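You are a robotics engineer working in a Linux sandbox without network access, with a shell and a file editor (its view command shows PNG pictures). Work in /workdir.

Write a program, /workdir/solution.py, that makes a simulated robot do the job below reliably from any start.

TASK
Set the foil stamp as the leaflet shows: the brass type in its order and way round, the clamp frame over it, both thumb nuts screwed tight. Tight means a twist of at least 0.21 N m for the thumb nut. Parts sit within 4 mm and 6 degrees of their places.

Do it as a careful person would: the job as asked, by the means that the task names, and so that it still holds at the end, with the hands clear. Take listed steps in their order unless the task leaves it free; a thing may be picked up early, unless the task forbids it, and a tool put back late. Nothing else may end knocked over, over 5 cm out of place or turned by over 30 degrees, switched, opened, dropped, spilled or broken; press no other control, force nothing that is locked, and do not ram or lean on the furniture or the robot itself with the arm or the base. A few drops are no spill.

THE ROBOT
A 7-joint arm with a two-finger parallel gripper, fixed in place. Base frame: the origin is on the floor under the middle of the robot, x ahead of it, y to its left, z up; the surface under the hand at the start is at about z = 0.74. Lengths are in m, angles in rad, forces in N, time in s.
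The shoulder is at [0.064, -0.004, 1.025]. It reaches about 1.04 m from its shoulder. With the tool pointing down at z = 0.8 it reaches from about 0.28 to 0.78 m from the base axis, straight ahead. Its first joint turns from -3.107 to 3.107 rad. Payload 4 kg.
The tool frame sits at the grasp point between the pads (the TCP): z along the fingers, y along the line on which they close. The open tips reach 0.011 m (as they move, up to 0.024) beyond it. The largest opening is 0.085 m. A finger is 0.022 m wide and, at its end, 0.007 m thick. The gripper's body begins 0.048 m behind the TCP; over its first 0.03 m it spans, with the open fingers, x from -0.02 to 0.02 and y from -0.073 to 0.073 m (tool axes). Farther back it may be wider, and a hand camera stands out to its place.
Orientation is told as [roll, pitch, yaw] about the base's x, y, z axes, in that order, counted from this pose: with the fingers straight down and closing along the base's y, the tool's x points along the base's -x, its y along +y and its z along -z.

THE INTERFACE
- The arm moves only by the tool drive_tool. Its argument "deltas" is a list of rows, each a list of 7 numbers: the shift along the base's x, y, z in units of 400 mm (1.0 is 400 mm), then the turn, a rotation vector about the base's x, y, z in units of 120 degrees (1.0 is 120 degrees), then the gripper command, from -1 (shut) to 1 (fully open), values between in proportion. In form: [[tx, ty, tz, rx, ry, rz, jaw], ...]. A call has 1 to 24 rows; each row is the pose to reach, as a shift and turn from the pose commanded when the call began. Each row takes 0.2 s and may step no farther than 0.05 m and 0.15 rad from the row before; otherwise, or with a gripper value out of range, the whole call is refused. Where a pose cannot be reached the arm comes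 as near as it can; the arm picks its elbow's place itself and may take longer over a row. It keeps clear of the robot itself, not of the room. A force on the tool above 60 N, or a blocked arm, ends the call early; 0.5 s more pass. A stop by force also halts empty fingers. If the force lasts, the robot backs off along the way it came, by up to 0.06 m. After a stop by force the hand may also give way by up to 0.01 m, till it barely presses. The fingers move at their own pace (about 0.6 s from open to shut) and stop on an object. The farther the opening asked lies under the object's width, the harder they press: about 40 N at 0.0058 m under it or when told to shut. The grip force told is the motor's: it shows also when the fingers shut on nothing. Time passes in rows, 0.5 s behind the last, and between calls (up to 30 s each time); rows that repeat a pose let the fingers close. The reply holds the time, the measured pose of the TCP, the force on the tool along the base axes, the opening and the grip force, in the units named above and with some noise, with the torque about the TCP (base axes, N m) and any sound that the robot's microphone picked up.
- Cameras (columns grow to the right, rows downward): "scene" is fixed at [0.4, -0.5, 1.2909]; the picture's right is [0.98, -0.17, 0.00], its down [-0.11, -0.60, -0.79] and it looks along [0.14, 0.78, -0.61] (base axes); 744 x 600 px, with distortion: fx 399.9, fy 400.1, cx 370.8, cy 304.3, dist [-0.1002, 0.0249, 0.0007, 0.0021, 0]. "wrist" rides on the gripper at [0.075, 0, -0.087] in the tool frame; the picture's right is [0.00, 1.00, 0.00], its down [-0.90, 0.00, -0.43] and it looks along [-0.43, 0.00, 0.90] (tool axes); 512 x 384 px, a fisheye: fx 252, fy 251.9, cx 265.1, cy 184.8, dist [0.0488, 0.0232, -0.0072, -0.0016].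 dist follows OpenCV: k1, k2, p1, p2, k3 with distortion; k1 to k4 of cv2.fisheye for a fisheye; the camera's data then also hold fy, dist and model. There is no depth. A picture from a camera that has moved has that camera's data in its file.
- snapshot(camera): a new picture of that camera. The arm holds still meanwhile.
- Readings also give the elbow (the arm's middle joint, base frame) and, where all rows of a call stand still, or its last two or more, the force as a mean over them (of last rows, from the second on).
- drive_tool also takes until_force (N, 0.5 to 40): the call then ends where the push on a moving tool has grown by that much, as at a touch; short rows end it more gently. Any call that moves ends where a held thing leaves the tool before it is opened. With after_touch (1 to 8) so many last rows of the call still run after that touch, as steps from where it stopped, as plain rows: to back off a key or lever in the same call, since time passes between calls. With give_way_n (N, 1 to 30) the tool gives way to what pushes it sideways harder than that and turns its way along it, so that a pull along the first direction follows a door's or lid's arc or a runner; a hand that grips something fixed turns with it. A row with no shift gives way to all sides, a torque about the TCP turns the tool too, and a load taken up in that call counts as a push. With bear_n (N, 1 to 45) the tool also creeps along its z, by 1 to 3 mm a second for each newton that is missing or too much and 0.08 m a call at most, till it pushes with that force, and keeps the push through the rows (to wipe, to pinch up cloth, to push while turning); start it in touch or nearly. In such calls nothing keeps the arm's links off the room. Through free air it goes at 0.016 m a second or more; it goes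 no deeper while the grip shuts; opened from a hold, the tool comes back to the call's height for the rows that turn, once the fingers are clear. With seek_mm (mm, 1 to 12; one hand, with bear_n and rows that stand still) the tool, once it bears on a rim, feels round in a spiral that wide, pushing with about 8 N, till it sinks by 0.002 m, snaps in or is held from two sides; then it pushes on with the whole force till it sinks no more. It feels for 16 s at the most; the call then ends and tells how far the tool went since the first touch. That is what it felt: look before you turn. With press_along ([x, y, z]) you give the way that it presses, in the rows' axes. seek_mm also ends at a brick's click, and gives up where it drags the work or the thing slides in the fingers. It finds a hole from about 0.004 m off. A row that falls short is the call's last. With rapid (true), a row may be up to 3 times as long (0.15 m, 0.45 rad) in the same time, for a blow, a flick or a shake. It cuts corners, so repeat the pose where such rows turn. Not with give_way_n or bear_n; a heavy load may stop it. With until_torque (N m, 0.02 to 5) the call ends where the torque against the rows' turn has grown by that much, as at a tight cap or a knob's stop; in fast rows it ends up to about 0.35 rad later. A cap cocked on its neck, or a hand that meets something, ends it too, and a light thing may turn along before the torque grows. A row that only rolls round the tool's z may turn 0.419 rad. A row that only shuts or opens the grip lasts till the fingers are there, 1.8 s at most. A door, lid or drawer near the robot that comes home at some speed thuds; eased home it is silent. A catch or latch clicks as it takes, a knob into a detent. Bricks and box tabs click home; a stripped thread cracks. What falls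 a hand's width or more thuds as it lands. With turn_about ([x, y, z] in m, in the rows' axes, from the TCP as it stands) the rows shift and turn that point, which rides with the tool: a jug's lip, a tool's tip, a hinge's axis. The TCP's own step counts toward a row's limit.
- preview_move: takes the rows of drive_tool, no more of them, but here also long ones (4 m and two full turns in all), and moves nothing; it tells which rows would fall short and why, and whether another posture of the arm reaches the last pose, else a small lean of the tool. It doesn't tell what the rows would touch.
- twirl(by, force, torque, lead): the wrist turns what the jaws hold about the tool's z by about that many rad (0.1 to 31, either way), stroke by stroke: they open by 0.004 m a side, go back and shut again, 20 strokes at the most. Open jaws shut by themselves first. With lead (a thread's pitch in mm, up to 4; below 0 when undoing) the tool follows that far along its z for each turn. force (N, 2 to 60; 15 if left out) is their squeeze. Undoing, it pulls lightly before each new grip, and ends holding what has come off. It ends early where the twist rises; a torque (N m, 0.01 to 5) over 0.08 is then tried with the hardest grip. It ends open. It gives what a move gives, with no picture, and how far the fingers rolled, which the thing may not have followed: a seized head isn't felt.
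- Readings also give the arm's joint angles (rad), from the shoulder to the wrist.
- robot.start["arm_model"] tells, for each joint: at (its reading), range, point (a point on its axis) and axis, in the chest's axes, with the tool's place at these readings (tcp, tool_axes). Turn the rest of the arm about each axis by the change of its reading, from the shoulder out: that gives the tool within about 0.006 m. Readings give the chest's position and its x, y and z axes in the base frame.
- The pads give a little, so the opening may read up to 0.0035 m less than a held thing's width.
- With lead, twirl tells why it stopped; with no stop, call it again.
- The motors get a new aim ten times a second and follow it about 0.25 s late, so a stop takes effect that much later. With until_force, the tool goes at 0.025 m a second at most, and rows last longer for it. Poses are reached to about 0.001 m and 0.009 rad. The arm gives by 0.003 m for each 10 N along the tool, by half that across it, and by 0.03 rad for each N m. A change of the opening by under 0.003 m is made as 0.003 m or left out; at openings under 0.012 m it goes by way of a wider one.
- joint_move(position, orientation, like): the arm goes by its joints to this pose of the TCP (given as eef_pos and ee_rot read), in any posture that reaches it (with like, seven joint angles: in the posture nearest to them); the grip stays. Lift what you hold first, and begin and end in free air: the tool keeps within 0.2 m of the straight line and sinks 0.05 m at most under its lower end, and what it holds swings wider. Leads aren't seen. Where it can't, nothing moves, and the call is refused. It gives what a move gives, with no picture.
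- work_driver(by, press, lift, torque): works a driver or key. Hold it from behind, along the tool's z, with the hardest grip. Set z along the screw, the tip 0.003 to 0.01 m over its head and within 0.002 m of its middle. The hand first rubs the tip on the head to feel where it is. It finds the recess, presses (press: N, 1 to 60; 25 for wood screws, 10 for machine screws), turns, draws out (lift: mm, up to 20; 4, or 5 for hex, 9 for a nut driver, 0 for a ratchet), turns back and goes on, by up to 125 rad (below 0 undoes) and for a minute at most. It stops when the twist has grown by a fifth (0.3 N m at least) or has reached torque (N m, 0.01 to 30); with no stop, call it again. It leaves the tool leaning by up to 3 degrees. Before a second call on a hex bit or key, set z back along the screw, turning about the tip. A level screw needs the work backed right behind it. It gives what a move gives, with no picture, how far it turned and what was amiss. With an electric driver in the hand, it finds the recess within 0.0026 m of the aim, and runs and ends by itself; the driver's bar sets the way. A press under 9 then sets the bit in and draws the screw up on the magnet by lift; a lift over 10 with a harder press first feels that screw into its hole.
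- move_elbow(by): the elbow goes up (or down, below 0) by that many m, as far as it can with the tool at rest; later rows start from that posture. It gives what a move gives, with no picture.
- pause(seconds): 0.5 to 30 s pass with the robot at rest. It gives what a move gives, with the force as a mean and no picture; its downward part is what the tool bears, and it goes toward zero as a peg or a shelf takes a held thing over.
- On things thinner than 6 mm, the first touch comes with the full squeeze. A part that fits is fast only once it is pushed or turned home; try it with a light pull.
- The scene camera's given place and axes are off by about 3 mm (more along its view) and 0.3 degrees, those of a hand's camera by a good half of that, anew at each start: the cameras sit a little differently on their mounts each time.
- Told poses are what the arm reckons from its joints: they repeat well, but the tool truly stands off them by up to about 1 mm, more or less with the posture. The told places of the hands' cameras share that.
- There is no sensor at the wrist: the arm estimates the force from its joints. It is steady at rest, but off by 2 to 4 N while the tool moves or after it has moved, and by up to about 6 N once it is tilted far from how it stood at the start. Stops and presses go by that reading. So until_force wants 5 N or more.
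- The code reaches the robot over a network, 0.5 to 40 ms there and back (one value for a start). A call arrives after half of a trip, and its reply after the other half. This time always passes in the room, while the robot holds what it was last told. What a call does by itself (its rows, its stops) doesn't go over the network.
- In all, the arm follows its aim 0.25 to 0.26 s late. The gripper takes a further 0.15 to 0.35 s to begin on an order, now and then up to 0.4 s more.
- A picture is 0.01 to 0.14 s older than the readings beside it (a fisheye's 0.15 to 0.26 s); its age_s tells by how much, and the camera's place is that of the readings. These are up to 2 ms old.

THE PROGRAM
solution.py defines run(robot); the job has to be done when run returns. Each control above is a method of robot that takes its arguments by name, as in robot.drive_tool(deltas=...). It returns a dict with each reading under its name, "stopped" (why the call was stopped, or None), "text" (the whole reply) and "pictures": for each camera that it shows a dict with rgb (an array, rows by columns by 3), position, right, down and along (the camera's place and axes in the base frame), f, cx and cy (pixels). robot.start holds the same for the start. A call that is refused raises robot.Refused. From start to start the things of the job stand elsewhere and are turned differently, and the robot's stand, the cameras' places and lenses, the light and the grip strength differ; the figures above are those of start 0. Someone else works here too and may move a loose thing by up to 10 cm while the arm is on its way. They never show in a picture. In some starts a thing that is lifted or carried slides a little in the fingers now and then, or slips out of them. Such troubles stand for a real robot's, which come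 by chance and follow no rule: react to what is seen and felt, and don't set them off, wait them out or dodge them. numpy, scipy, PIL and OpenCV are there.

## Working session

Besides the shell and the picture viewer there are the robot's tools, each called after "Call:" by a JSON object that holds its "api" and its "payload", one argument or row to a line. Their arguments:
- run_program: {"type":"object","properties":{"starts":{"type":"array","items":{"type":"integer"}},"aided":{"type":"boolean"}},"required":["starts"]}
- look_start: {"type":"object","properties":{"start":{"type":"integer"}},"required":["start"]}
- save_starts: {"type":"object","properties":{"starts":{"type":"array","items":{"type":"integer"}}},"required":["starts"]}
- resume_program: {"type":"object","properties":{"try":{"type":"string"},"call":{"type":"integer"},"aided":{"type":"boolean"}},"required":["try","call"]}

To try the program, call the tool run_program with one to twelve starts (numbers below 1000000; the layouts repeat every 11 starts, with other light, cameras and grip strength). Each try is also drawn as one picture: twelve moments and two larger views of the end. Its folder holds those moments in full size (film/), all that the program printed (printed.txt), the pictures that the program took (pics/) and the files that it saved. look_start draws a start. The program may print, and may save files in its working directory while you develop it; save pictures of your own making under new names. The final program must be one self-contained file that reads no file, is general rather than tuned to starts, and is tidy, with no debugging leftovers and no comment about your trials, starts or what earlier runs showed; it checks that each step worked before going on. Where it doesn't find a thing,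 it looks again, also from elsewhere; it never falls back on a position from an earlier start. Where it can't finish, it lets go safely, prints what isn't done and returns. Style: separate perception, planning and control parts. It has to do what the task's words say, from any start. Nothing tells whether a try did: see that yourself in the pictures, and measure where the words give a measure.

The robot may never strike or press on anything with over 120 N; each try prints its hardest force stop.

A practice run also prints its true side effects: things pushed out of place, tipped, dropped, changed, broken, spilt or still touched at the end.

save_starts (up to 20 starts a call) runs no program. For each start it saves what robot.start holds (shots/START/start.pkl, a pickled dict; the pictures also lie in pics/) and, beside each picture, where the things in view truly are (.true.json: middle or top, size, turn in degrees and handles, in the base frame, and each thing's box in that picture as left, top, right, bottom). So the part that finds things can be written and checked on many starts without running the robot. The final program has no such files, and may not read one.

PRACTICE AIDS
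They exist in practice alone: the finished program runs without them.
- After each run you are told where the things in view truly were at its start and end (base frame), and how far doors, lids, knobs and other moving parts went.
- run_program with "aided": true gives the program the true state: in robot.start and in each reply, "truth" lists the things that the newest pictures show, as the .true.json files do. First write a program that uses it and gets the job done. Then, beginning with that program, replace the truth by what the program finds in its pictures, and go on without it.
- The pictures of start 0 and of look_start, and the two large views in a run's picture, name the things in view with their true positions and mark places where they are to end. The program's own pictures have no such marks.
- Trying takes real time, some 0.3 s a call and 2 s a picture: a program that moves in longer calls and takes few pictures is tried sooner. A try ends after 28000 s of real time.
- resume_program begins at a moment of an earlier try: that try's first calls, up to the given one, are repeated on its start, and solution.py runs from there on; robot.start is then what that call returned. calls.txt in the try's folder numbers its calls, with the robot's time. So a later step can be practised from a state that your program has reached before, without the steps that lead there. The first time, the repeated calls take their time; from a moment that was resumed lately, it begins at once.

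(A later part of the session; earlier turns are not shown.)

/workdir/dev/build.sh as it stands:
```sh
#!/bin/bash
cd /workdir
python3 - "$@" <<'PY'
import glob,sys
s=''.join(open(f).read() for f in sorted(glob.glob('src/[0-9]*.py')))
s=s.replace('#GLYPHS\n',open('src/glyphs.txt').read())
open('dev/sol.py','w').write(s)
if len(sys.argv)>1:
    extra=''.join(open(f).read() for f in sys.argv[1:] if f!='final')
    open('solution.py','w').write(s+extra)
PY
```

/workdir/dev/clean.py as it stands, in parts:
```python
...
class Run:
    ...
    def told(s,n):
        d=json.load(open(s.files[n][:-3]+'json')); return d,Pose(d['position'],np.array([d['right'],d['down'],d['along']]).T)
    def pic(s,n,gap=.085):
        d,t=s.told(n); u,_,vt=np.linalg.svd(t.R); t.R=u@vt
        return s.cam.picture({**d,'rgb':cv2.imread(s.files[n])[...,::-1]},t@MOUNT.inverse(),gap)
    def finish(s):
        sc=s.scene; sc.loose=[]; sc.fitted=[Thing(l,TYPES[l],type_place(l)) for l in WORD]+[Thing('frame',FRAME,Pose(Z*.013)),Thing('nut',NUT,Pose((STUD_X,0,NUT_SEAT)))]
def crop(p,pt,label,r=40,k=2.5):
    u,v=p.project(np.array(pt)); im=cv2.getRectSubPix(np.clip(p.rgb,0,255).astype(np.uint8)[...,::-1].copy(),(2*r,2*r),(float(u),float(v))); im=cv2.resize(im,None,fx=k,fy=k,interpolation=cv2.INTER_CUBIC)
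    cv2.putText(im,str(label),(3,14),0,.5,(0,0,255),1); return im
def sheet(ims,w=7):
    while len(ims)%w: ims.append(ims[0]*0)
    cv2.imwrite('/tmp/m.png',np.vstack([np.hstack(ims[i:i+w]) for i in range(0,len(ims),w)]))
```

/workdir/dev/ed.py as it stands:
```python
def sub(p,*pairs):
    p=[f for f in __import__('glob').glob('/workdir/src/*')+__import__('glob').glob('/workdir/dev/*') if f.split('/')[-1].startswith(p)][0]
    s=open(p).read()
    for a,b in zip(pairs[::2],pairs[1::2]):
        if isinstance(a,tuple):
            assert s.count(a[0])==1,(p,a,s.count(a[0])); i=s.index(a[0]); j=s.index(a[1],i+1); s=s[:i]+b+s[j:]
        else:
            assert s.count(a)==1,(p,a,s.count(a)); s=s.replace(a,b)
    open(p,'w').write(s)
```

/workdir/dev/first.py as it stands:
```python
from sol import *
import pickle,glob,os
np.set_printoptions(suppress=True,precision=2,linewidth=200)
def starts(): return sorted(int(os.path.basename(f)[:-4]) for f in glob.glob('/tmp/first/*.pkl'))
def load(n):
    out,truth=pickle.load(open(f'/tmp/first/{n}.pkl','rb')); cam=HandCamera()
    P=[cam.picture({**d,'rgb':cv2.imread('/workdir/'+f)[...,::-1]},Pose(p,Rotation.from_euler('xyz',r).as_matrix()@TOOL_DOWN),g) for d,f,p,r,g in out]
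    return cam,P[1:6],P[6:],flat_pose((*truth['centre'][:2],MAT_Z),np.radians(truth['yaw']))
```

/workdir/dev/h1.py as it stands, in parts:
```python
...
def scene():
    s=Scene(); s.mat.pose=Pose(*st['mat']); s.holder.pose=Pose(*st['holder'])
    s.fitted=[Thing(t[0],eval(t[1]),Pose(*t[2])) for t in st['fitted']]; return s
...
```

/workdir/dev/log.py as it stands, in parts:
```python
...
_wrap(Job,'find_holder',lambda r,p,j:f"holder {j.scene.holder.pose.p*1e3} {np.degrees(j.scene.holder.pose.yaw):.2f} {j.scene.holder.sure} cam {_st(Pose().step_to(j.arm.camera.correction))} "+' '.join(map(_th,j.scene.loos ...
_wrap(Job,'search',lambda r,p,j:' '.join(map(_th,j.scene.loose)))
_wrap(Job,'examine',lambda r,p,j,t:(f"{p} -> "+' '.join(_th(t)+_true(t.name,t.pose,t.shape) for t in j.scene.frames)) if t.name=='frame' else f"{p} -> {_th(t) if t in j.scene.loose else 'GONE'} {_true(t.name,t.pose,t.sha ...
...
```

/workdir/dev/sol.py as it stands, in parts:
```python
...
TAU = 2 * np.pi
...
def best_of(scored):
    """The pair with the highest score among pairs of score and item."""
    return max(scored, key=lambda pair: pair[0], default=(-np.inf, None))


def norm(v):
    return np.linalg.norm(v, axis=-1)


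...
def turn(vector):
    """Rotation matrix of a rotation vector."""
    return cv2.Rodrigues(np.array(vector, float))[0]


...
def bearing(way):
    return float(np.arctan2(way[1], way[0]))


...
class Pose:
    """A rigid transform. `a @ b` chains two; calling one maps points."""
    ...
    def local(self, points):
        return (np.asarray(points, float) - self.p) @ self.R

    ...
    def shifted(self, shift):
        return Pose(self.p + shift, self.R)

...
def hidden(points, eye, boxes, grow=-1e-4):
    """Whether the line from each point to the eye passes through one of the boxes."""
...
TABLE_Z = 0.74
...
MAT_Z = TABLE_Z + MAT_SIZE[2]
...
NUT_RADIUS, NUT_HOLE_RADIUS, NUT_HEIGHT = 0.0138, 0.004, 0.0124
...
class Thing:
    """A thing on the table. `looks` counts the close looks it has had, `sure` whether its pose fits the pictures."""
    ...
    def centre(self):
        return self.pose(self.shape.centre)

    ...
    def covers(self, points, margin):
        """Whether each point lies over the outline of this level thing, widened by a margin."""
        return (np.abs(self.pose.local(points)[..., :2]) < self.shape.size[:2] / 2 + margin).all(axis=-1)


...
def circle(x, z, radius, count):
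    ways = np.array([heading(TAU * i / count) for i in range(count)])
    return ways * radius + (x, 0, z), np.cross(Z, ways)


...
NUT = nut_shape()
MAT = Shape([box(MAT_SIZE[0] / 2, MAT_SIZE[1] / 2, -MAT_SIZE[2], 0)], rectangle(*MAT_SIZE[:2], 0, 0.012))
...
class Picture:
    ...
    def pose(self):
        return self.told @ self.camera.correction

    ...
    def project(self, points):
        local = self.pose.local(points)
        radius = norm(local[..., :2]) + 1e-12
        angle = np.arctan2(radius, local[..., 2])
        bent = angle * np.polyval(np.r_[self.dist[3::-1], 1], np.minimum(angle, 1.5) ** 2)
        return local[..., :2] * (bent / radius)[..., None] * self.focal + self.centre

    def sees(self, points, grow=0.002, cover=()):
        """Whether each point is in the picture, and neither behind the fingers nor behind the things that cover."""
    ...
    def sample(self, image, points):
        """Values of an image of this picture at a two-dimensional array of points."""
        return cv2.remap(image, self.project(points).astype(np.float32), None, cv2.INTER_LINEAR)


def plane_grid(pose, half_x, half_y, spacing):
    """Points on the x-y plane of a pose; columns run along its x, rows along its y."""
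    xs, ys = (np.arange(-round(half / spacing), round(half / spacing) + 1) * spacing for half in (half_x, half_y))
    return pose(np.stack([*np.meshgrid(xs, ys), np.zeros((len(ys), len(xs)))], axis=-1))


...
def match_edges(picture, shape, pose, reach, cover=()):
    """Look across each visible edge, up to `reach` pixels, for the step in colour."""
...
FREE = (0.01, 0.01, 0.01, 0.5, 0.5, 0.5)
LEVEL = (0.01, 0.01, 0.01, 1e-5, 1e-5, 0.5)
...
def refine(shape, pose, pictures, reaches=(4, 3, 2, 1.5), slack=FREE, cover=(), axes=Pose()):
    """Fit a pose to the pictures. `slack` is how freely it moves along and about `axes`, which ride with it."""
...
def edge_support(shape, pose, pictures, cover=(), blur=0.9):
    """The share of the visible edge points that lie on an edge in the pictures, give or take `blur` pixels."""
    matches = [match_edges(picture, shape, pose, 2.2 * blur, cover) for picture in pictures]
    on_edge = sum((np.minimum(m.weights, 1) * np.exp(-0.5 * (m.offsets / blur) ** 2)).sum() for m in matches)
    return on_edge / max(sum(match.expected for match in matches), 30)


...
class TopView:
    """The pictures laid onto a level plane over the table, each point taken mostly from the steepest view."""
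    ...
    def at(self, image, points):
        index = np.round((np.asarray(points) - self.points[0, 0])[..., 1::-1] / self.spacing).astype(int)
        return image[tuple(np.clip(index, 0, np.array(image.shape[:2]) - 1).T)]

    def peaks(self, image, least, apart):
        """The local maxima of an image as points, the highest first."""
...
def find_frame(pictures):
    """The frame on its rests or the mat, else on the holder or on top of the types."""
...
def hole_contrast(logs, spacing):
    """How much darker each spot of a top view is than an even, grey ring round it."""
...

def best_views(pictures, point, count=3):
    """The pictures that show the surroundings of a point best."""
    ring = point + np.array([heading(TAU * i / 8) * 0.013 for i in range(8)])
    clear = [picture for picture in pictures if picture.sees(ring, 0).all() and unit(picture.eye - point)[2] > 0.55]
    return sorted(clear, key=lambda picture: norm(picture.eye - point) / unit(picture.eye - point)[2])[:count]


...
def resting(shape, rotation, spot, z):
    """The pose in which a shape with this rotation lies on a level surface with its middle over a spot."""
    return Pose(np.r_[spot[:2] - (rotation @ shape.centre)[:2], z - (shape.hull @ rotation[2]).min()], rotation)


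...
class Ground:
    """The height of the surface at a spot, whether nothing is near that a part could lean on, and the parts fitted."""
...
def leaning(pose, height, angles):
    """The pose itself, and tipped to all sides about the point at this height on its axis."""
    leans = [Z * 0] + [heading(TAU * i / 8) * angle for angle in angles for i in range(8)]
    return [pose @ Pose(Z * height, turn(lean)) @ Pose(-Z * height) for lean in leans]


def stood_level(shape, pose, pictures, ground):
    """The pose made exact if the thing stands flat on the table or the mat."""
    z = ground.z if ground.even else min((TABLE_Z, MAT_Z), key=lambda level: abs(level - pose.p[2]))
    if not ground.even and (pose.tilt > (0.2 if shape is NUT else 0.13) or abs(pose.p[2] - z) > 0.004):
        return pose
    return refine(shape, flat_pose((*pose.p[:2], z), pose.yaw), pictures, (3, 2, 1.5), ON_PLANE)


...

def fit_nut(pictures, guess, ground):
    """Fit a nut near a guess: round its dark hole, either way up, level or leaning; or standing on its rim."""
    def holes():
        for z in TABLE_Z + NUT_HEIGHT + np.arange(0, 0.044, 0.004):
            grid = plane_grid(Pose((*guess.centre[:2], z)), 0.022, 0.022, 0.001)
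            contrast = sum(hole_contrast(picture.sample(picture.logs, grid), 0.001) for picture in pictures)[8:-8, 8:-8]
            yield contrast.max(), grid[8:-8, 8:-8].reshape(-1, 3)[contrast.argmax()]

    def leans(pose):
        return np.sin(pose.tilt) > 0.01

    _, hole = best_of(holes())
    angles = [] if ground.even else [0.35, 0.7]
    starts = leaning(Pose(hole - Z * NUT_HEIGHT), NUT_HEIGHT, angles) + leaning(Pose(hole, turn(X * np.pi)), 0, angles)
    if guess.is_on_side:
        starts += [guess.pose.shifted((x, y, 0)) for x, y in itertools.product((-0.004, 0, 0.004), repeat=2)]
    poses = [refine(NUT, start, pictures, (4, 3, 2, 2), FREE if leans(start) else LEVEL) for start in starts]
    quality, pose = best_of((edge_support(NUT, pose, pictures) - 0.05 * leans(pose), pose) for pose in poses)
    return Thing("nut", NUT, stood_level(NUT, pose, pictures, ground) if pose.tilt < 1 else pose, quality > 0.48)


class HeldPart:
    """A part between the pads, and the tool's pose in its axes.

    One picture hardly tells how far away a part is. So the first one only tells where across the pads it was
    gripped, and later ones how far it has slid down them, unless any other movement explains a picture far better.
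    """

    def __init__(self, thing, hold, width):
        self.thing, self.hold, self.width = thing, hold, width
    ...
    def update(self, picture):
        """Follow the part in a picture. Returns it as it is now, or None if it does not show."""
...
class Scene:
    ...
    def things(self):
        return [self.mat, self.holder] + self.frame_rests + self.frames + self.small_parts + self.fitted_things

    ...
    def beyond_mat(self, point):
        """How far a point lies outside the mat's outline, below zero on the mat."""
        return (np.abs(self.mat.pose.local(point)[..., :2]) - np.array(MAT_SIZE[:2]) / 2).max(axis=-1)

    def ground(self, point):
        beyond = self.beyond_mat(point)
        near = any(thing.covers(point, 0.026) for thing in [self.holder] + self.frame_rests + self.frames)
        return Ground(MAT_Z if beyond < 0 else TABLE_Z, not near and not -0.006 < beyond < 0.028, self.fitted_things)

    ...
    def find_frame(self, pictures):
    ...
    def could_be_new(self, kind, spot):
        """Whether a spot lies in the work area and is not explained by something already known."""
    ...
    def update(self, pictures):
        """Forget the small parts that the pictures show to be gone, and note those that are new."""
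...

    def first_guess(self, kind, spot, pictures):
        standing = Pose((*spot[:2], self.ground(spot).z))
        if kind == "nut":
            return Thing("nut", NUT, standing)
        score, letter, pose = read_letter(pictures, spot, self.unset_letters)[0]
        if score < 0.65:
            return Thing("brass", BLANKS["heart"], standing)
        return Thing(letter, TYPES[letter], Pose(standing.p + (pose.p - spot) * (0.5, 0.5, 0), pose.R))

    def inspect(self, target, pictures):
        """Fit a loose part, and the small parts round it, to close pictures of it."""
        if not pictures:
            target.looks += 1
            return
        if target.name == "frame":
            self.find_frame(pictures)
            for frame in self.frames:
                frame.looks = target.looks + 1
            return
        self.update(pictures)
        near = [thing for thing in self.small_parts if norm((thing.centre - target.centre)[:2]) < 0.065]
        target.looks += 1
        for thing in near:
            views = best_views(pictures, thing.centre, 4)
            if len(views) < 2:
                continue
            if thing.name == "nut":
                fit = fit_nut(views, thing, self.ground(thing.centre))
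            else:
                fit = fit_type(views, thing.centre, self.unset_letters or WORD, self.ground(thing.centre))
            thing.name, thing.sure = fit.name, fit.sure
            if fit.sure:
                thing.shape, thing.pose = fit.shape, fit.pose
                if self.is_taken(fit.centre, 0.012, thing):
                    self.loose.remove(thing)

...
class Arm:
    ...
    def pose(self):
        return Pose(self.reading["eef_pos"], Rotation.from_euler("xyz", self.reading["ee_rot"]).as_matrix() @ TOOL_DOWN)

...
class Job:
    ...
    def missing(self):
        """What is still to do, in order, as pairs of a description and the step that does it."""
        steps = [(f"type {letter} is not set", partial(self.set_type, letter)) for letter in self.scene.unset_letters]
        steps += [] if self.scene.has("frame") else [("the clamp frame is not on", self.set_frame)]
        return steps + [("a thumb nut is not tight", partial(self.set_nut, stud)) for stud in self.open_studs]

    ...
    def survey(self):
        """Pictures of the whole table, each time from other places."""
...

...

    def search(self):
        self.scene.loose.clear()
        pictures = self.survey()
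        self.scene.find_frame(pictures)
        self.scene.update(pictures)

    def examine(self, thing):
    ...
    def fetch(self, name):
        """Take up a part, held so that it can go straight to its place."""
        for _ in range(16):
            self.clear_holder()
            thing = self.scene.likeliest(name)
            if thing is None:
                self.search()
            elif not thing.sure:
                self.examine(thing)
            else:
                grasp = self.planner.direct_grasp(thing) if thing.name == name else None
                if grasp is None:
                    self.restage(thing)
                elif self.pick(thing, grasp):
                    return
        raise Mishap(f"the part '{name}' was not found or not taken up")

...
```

View /tmp/m.png

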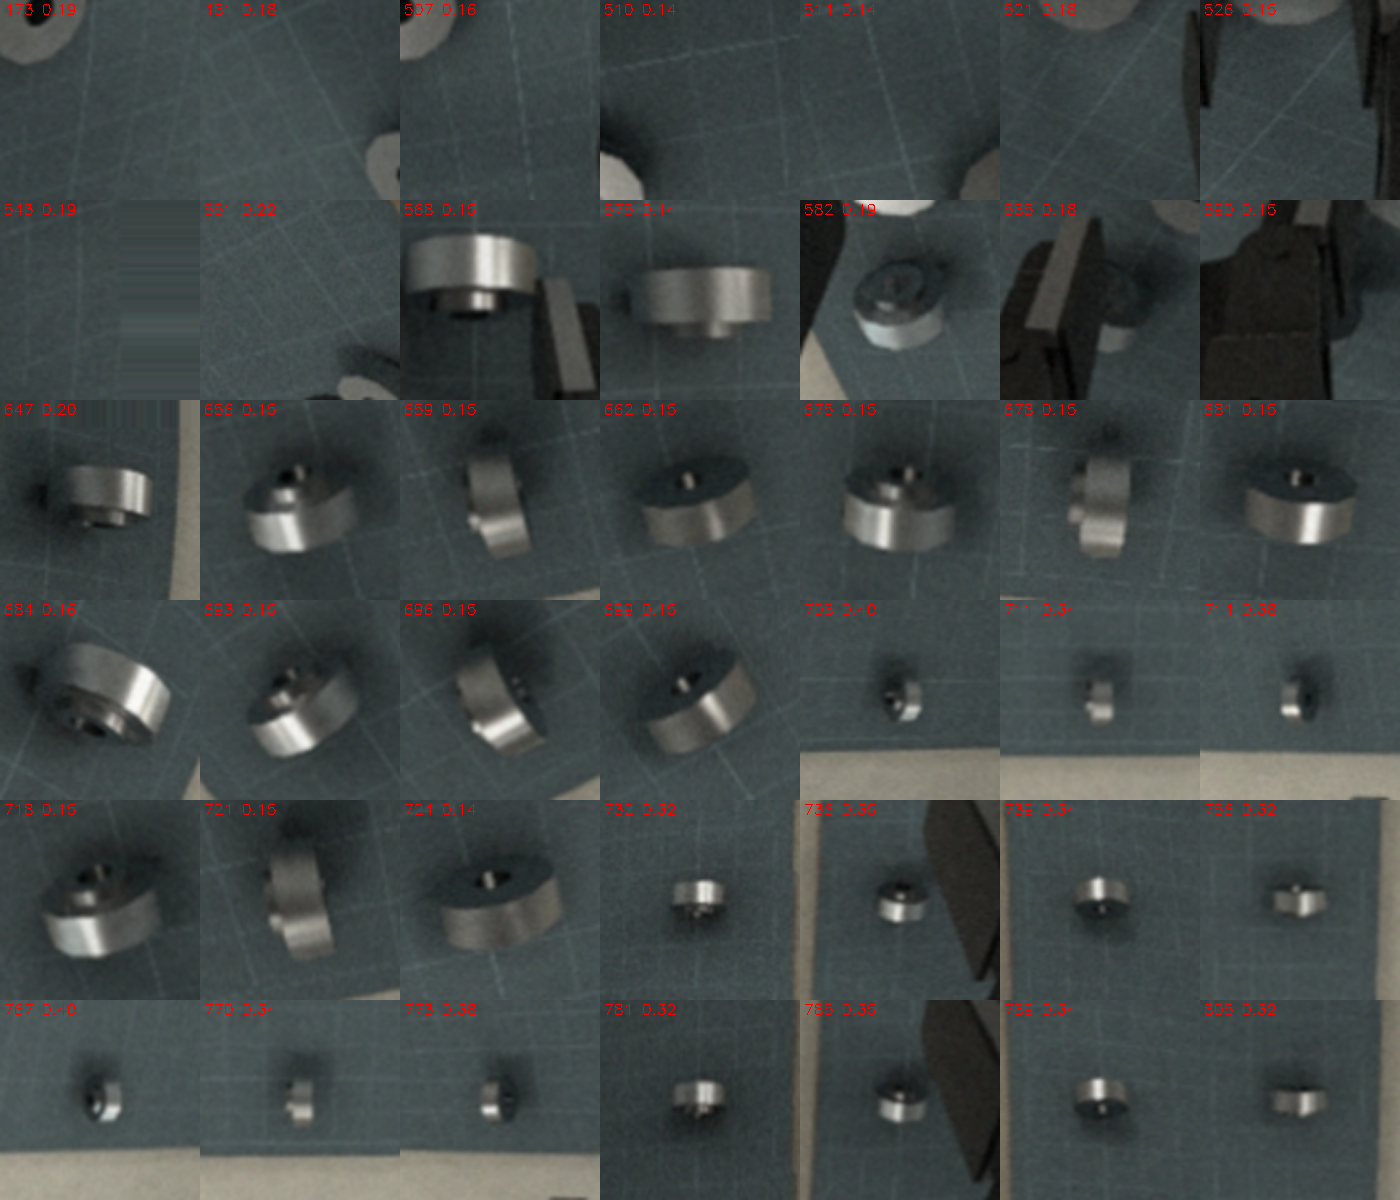

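```bash
cd /workdir; cat > /tmp/v.py <<'E'
from clean import *
R=Run('031_start3004'); pt=np.array([.516,-.119,.762]); ims=[]
G=Ground(MAT_Z,True,[])
for ns in ((656,659,662),(675,678,681),(693,696,699),(718,721,724),(684,)):
    P=[R.pic(n,.085 if len(ns)>1 else .04) for n in ns]
    fits=[refine(NUT,resting(NUT,turn(Z*TAU*i/24)@turn(X*np.pi/2),pt,MAT_Z),P,(4,3,2,2)) for i in range(24)]
    sup=[edge_support(NUT,f,P) for f in fits]; b=fits[int(np.argmax(sup))]
    print(ns,np.array(sup),b(NUT.centre)*1e3,np.degrees(b.tilt),np.degrees(bearing(b.R[:,2])))
    if len(ns)>1:
        f=fit_nut(P,Thing('nut',NUT,b),G); print('  ',f.sure,f.centre*1e3,np.degrees(f.pose.tilt),edge_support(NUT,f.pose,P))
    for p in P:
        im=crop(p,pt,'',35,4); c=p.project(pt); m=match_edges(p,NUT,b,2)
        vis=~hidden(NUT.points,b.local(p.eye),NUT.boxes)
        for q in p.project(b(NUT.points[vis])): cv2.circle(im,tuple(((q-c+35)*4).astype(int)),2,(0,0,255),-1)
        for q,w in zip(p.project(m.points),m.weights*np.exp(-.5*(m.offsets/.9)**2)):
            if w>.5: cv2.circle(im,tuple(((q-c+35)*4).astype(int)),2,(0,255,0),-1)
        ims.append(im)
sheet(ims,5)
E
./py /tmp/v.py
```

```text
(656, 659, 662) [0.64 0.64 0.37 0.36 0.36 0.34 0.36 0.31 0.34 0.32 0.36 0.41 0.48 0.46 0.39 0.37 0.39 0.42 0.36 0.35 0.38 0.38 0.36 0.45] [ 516.64 -118.27  762.32] 90.21472759696647 -89.79204107210397
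   True [ 516.66 -118.26  762.31] 90.21611715440963 0.6416600481601052
(675, 678, 681) [0.69 0.69 0.37 0.38 0.38 0.38 0.4  0.35 0.38 0.37 0.36 0.44 0.43 0.44 0.38 0.41 0.39 0.37 0.38 0.35 0.39 0.39 0.39 0.42] [ 516.64 -118.32  762.05] 90.52334980669528 -89.65755820555192
   True [ 516.64 -118.32  762.05] 90.52903285587361 0.6897119703531002
(693, 696, 699) [0.68 0.4  0.44 0.37 0.41 0.37 0.37 0.35 0.33 0.34 0.39 0.46 0.47 0.46 0.44 0.41 0.42 0.4  0.35 0.35 0.39 0.4  0.39 0.47] [ 516.59 -118.34  762.26] 90.28552545544467 -89.89771173274002
   True [ 516.59 -118.34  762.26] 90.28699088454984 0.6768538418534077
(718, 721, 724) [0.67 0.63 0.36 0.37 0.37 0.38 0.36 0.31 0.38 0.34 0.4  0.39 0.43 0.45 0.38 0.43 0.39 0.39 0.41 0.38 0.35 0.4  0.38 0.52] [ 516.59 -118.25  762.61] 90.80623974214937 -90.92397118817041
   True [ 516.59 -118.25  762.6 ] 90.80932214264098 0.6744642728929446
(684,) [0.78 0.56 0.5  0.45 0.41 0.42 0.48 0.52 0.49 0.51 0.42 0.49 0.5  0.48 0.42 0.38 0.4  0.45 0.43 0.42 0.4  0.45 0.44 0.51] [ 516.85 -117.9   763.18] 89.7215905125455 -90.03925864030646
```

View /tmp/m.png

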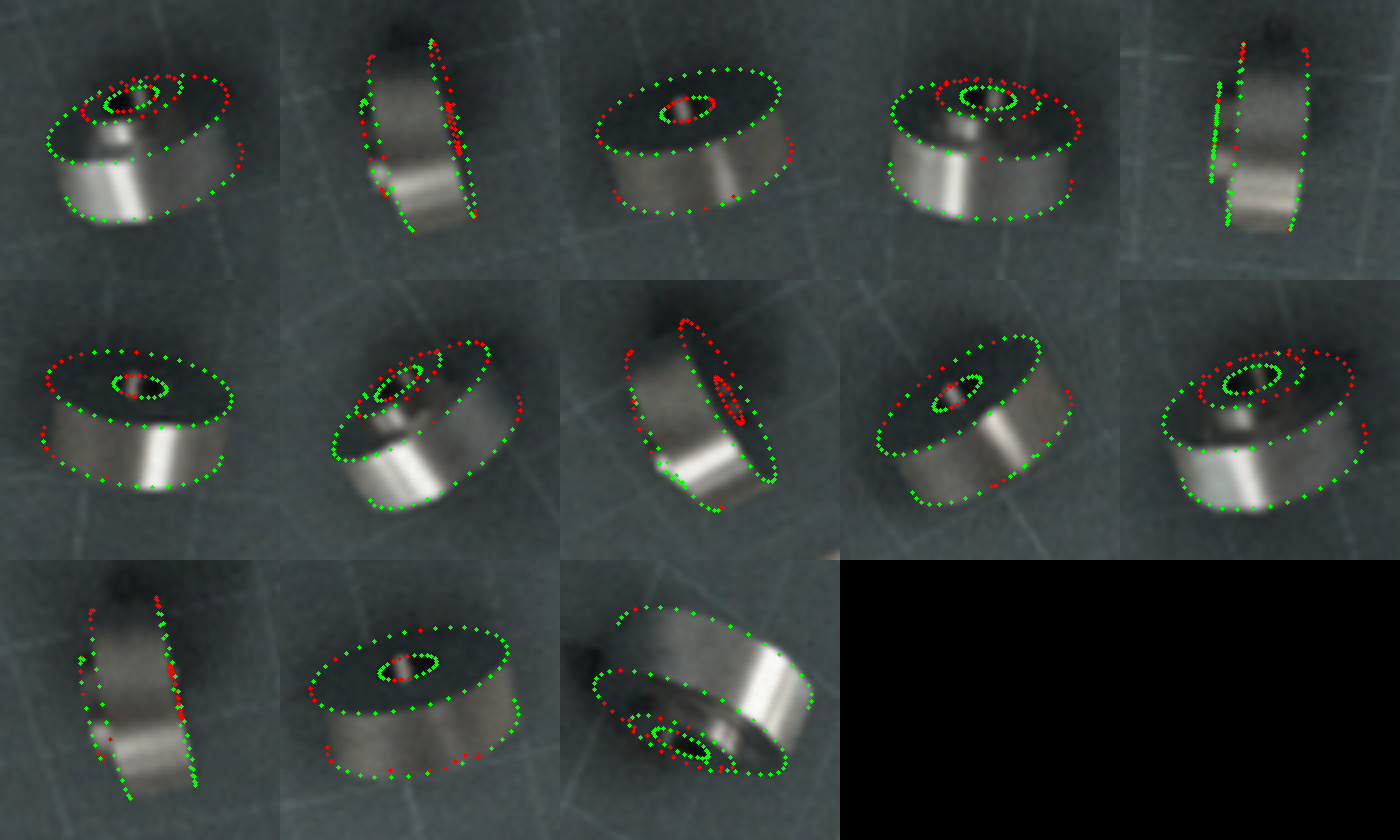

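```bash
cd /workdir; cat > /tmp/v.py <<'E'
from clean import *
import time
def oddness(view):
    scaled=np.clip(view.logs*45,0,255).astype(np.uint8)
    bg=cv2.medianBlur(scaled,2*round(0.022/view.spacing)+1)/45
    d=view.logs-bg
    return ndimage.gaussian_filter(norm(d)*view.seen,0.004/view.spacing)
out=[]
for run,pt,groups in (('031_start3004',(.516,-.119),None),('028_start234',(.784,.038),None)):
    R=Run(run); R.finish(); sc=R.scene
    hi=[n for n in R.ns if n>(700 if '3004' in run else 880) and R.told(n)[1].p[2]>1.0]
    groups=[[]]
    for n in hi:
        if groups[-1] and n-groups[-1][-1]>4: groups.append([])
        groups[-1].append(n)
    print(groups[:6])
    for g in [g for g in groups if len(g)>=4][:3]:
        P=[R.pic(n) for n in g]; t=time.time()
        view=TopView(P,MAT_Z+.018,cover=sc.things[1:]); o=oddness(view)
        pk=view.peaks(o,.1,.022); pk=[p for p in pk if sc.beyond_mat(p)<.24 and sc.mat.pose.local(p)[1]<.17]
        print(time.time()-t,[(round(float(view.at(o,p)),2),*np.round(p[:2]*1e3).astype(int).tolist(),'TRUE' if norm(p[:2]-pt)<.02 else '') for p in pk[:7]])
        im=np.clip(np.exp(view.logs),0,255).astype(np.uint8)[...,::-1]; im=np.hstack([im,cv2.cvtColor(np.clip(o*400,0,255).astype(np.uint8),cv2.COLOR_GRAY2BGR)])
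        out.append(cv2.resize(im,(480,480)))
sheet(out,3)
E
./py /tmp/v.py
```

```text
[[704, 708, 711, 714], [729, 732, 736, 739], [744, 748], [753, 756, 759], [764, 767, 770, 773], [778, 781, 785, 789]]
1.524538278579712 [(0.81, 512, -120, 'TRUE'), (0.75, 674, -16, ''), (0.72, 530, 680, ''), (0.72, 674, 36, ''), (0.7, 490, 436, ''), (0.69, 674, 62, ''), (0.68, 674, 92, '')]
1.1319236755371094 [(1.19, 511, -120, 'TRUE'), (0.77, 519, 202, ''), (0.72, 547, 204, ''), (0.67, 525, 0, ''), (0.63, 607, 112, ''), (0.62, 607, 136, ''), (0.59, 607, 84, '')]
1.5094349384307861 [(0.79, 510, -120, 'TRUE'), (0.74, 490, 436, ''), (0.73, 674, -24, ''), (0.71, 530, 680, ''), (0.69, 674, 40, ''), (0.68, 674, 76, ''), (0.65, 556, 202, '')]
[[881, 884, 887, 890], [896, 899, 903, 906], [911, 914], [919, 922, 925], [930, 933, 936, 939], [945, 948, 952, 955]]
1.382396936416626 [(0.89, 532, 680, ''), (0.73, 676, 148, ''), (0.7, 490, 434, ''), (0.69, 676, 220, ''), (0.69, 676, 18, ''), (0.68, 676, -18, ''), (0.66, 676, 64, '')]
0.9818813800811768 [(0.8, 526, 202, ''), (0.67, 522, 0, ''), (0.66, 544, 0, ''), (0.64, 606, 136, ''), (0.6, 606, 110, ''), (0.6, 772, 40, 'TRUE'), (0.56, 606, 84, '')]
1.380079746246338 [(0.85, 532, 680, ''), (0.71, 676, 218, ''), (0.71, 676, 182, ''), (0.69, 676, 16, ''), (0.67, 676, 128, ''), (0.66, 490, 434, ''), (0.64, 552, 0, '')]
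```

View /tmp/m.png

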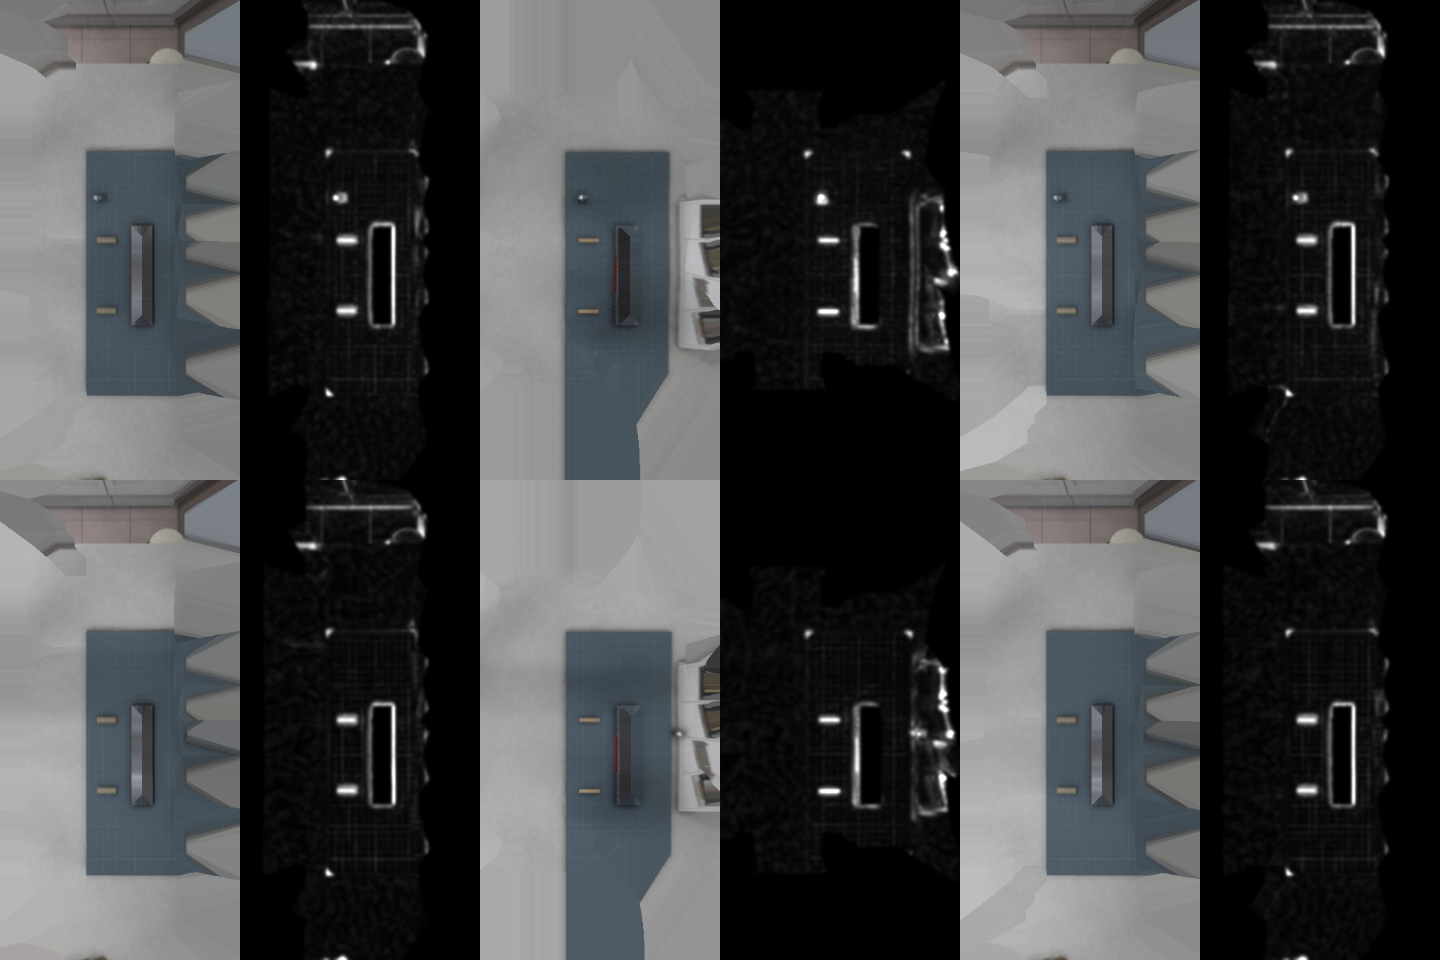

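```bash
cd /workdir; cat > /tmp/e.py <<'E'
import sys; sys.path.insert(0,'/workdir/dev')
from ed import sub
sub('40_','''def best_views(''','''def odd_spots(view):
    """Small patches that differ in colour from their surroundings, the clearest first."""
    levels = np.clip(view.logs * 45, 0, 255).astype(np.uint8)
    difference = norm(view.logs - cv2.medianBlur(levels, 2 * round(0.022 / view.spacing) + 1) / 45) * view.seen
    return view.peaks(ndimage.gaussian_filter(difference, 0.004 / view.spacing), 0.25, 0.03)


def best_views(''',
('def fit_nut(','class HeldPart'),'''def rim_poses(pictures, spot, z):
    """For each way that a nut on its rim may face, the pose near a spot at which its edges meet the most edges."""
    slopes = [ndimage.gaussian_gradient_magnitude(picture.grey, 1.2) for picture in pictures]
    shifts = plane_grid(Pose(), 0.018, 0.018, 0.0015).reshape(-1, 1, 3)
    for i in range(24):
        pose, score = resting(NUT, turn(Z * TAU * i / 24) @ turn(X * np.pi / 2), spot, z), 0
        for picture, slope in zip(pictures, slopes):
            points = pose(NUT.points[~hidden(NUT.points, pose.local(picture.eye), NUT.boxes)])
            score += picture.sample(slope / (slope + 3), shifts + points).mean(axis=1)
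        yield pose.shifted(shifts[score.argmax(), 0])


def fit_nut(pictures, spot, ground):
    """Fit a nut near a spot: round its dark hole, either way up, level or leaning; else standing on its rim."""
    def holes():
        for z in TABLE_Z + NUT_HEIGHT + np.arange(0, 0.044, 0.004):
            grid = plane_grid(Pose((*spot[:2], z)), 0.022, 0.022, 0.001)
            contrast = sum(hole_contrast(one.sample(one.logs, grid), 0.001) for one in pictures)[8:-8, 8:-8]
            yield contrast.max(), grid[8:-8, 8:-8].reshape(-1, 3)[contrast.argmax()]

    def fit(start):
        leans = np.sin(start.tilt) > 0.01
        pose = refine(NUT, start, pictures, (4, 3, 2, 2), FREE if leans else LEVEL)
        return edge_support(NUT, pose, pictures) - 0.05 * leans, pose

    _, hole = best_of(holes())
    angles = [] if ground.even else [0.35, 0.7]
    starts = leaning(Pose(hole - Z * NUT_HEIGHT), NUT_HEIGHT, angles) + leaning(Pose(hole, turn(X * np.pi)), 0, angles)
    fits = [fit(start) for start in starts]
    if best_of(fits)[0] < 0.7:
        levels = [ground.z] if ground.even else [TABLE_Z, MAT_Z]
        fits += [fit(start) for z in levels for start in rim_poses(pictures, spot, z)]
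    quality, pose = best_of(fits)
    return Thing("nut", NUT, stood_level(NUT, pose, pictures, ground) if pose.tilt < 1 else pose, quality > 0.48)


''',
'fit = fit_nut(views, thing, self.ground(thing.centre))','fit = fit_nut(views, thing.centre, self.ground(thing.centre))',
'''    def first_guess(''','''    def note_odd_spots(self, pictures):
        """A nut on its rim shows no hole from above, so a few patches that nothing else explains count as such."""
        def is_unexplained(spot):
            at_corner = norm(np.abs(self.mat.pose.local(spot)[:2]) - MAT.size[:2] / 2) < 0.016
            on_fixture = any(thing.covers(spot, 0.008) for thing in [self.holder] + self.frame_rests + self.frames)
            return self.could_be_new("nut", spot) and not at_corner and not on_fixture

        spots = odd_spots(TopView(pictures, MAT_Z + NUT_RADIUS))
        self.loose += [Thing("nut", NUT, resting(NUT, turn(X * np.pi / 2), spot, self.ground(spot).z), looks=1)
                       for spot in list(filter(is_unexplained, spots))[:3]]

    def first_guess(''')
sub('80_','''    def search(self):
        self.scene.loose.clear()
        pictures = self.survey()
        self.scene.find_frame(pictures)
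        self.scene.update(pictures)
''','''    def search(self, name):
        """Look over the whole table anew for a part that is missing."""
        self.scene.loose.clear()
        pictures = self.survey()
        self.scene.find_frame(pictures)
        self.scene.update(pictures)
        if name == "nut":
            self.scene.note_odd_spots(pictures)
''','self.search()','self.search(name)')
E
./py /tmp/e.py; dev/build.sh; sed -i "s/_wrap(Job,'search',lambda r,p,j:/_wrap(Job,'search',lambda r,p,j,n:/" dev/log.py; cat > /tmp/v.py <<'E'
from clean import *
import time
for run,pt,first,ex in (('031_start3004',(.516,-.119,.762),700,((656,659,662),(675,678,681),(693,696,699),(718,721,724))),('028_start234',(.784,.038,.754),880,())):
    R=Run(run); R.finish(); sc=R.scene; pt=np.array(pt); print(len(sc.frame_rests))
    hi=[n for n in R.ns if n>first and R.told(n)[1].p[2]>.98]
    groups=[[]]
    for n in hi:
        if groups[-1] and n-groups[-1][-1]>5: groups.append([])
        groups[-1].append(n)
    for g in [g for g in groups if len(g)>=4][:3]:
        P=[R.pic(n) for n in g]; sc.loose=[]; sc.update(P); sc.note_odd_spots(P); print(g,[np.round(t.centre[:2]*1e3) for t in sc.loose])
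    if not ex:
        lo=[n for n in R.ns if n>first and R.told(n)[1].p[2]<.95 and R.pic(n).sees(pt[None])[0]]; print(lo); ex=[lo[i:i+3] for i in range(0,12,3)]
    for ns in ex:
        P=[R.pic(n) for n in ns]
        for d in ((0,0),(.012,.006),(-.008,-.012)):
            t=time.time(); f=fit_nut(P,pt+(*d,0),sc.ground(pt)); print(ns,f.sure,(f.centre-pt)*1e3,round(np.degrees(f.pose.tilt)),round(np.degrees(bearing(f.pose.R[:,2]))),round(edge_support(NUT,f.pose,P),2),round(time.time()-t,1))
E
./py /tmp/v.py
```

```text
2
[704, 708, 711, 714] [array([ 524., -115.]), array([488., 438.]), array([528., 680.]), array([742., -46.])]
[729, 732, 736, 739, 744, 748, 753, 756, 759, 764, 767, 770, 773, 778, 781, 785, 789, 794, 797, 802, 805, 808, 813, 816, 819, 822] [array([568., 202.]), array([ 512., -118.]), array([756., 444.]), array([ 756., -240.])]
[863, 866, 870, 873] [array([ 513., -122.]), array([ 751., -244.])]
(656, 659, 662) True [0.65 0.74 0.32] 90 -90 0.64 0.7
(656, 659, 662) True [0.65 0.74 0.32] 90 -90 0.64 0.7
(656, 659, 662) True [0.65 0.74 0.31] 90 -90 0.64 0.7
(675, 678, 681) True [0.64 0.68 0.05] 91 -90 0.69 0.7
(675, 678, 681) True [0.64 0.68 0.05] 91 -90 0.69 0.7
(675, 678, 681) True [0.64 0.68 0.05] 91 -90 0.69 0.8
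(693, 696, 699) True [0.59 0.66 0.26] 90 -90 0.68 0.8
(693, 696, 699) True [0.59 0.66 0.26] 90 -90 0.68 0.7
(693, 696, 699) True [0.59 0.66 0.26] 90 -90 0.68 0.7
(718, 721, 724) True [0.59 0.75 0.6 ] 91 -91 0.67 0.7
(718, 721, 724) True [0.59 0.75 0.6 ] 91 -91 0.67 0.7
(718, 721, 724) True [0.59 0.75 0.61] 91 -91 0.68 0.7
2
[881, 884, 887, 890] [array([488., 438.]), array([528., 680.]), array([768.,  40.])]
[896, 899, 903, 906, 911, 914, 919, 922, 925, 930, 933, 936, 939] [array([776.,  40.]), array([756., 442.]), array([ 756., -242.])]
[945, 948, 952, 955, 960, 963, 968, 971, 974, 979, 982, 985, 988] [array([776.,  40.]), array([756., 442.]), array([ 756., -242.])]
[1027, 1031, 1035, 1038, 1042, 1046, 1050, 1054, 1057, 1110, 1114, 1117, 1121, 1125, 1128, 1131, 1134]
[1027, 1031, 1035] True [0.15 0.26 0.76] 90 90 0.81 1.9
[1027, 1031, 1035] True [0.15 0.26 0.76] 90 90 0.81 1.9
[1027, 1031, 1035] True [0.15 0.26 0.76] 90 90 0.81 1.9
[1038, 1042, 1046] True [-0.08  0.14  0.9 ] 90 90 0.8 2.1
[1038, 1042, 1046] True [-0.08  0.14  0.9 ] 90 90 0.8 1.9
[1038, 1042, 1046] True [-0.08  0.14  0.9 ] 90 90 0.8 1.9
[1050, 1054, 1057] True [0.23 0.28 0.58] 90 90 0.77 2.0
[1050, 1054, 1057] True [0.23 0.28 0.58] 90 90 0.77 1.9
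[1050, 1054, 1057] True [0.23 0.28 0.58] 90 90 0.77 2.0
[1110, 1114, 1117] True [0.1  0.15 0.57] 90 90 0.82 1.8
[1110, 1114, 1117] True [0.1  0.15 0.57] 90 90 0.82 1.9
[1110, 1114, 1117] True [0.1  0.15 0.57] 90 90 0.82 1.9
```

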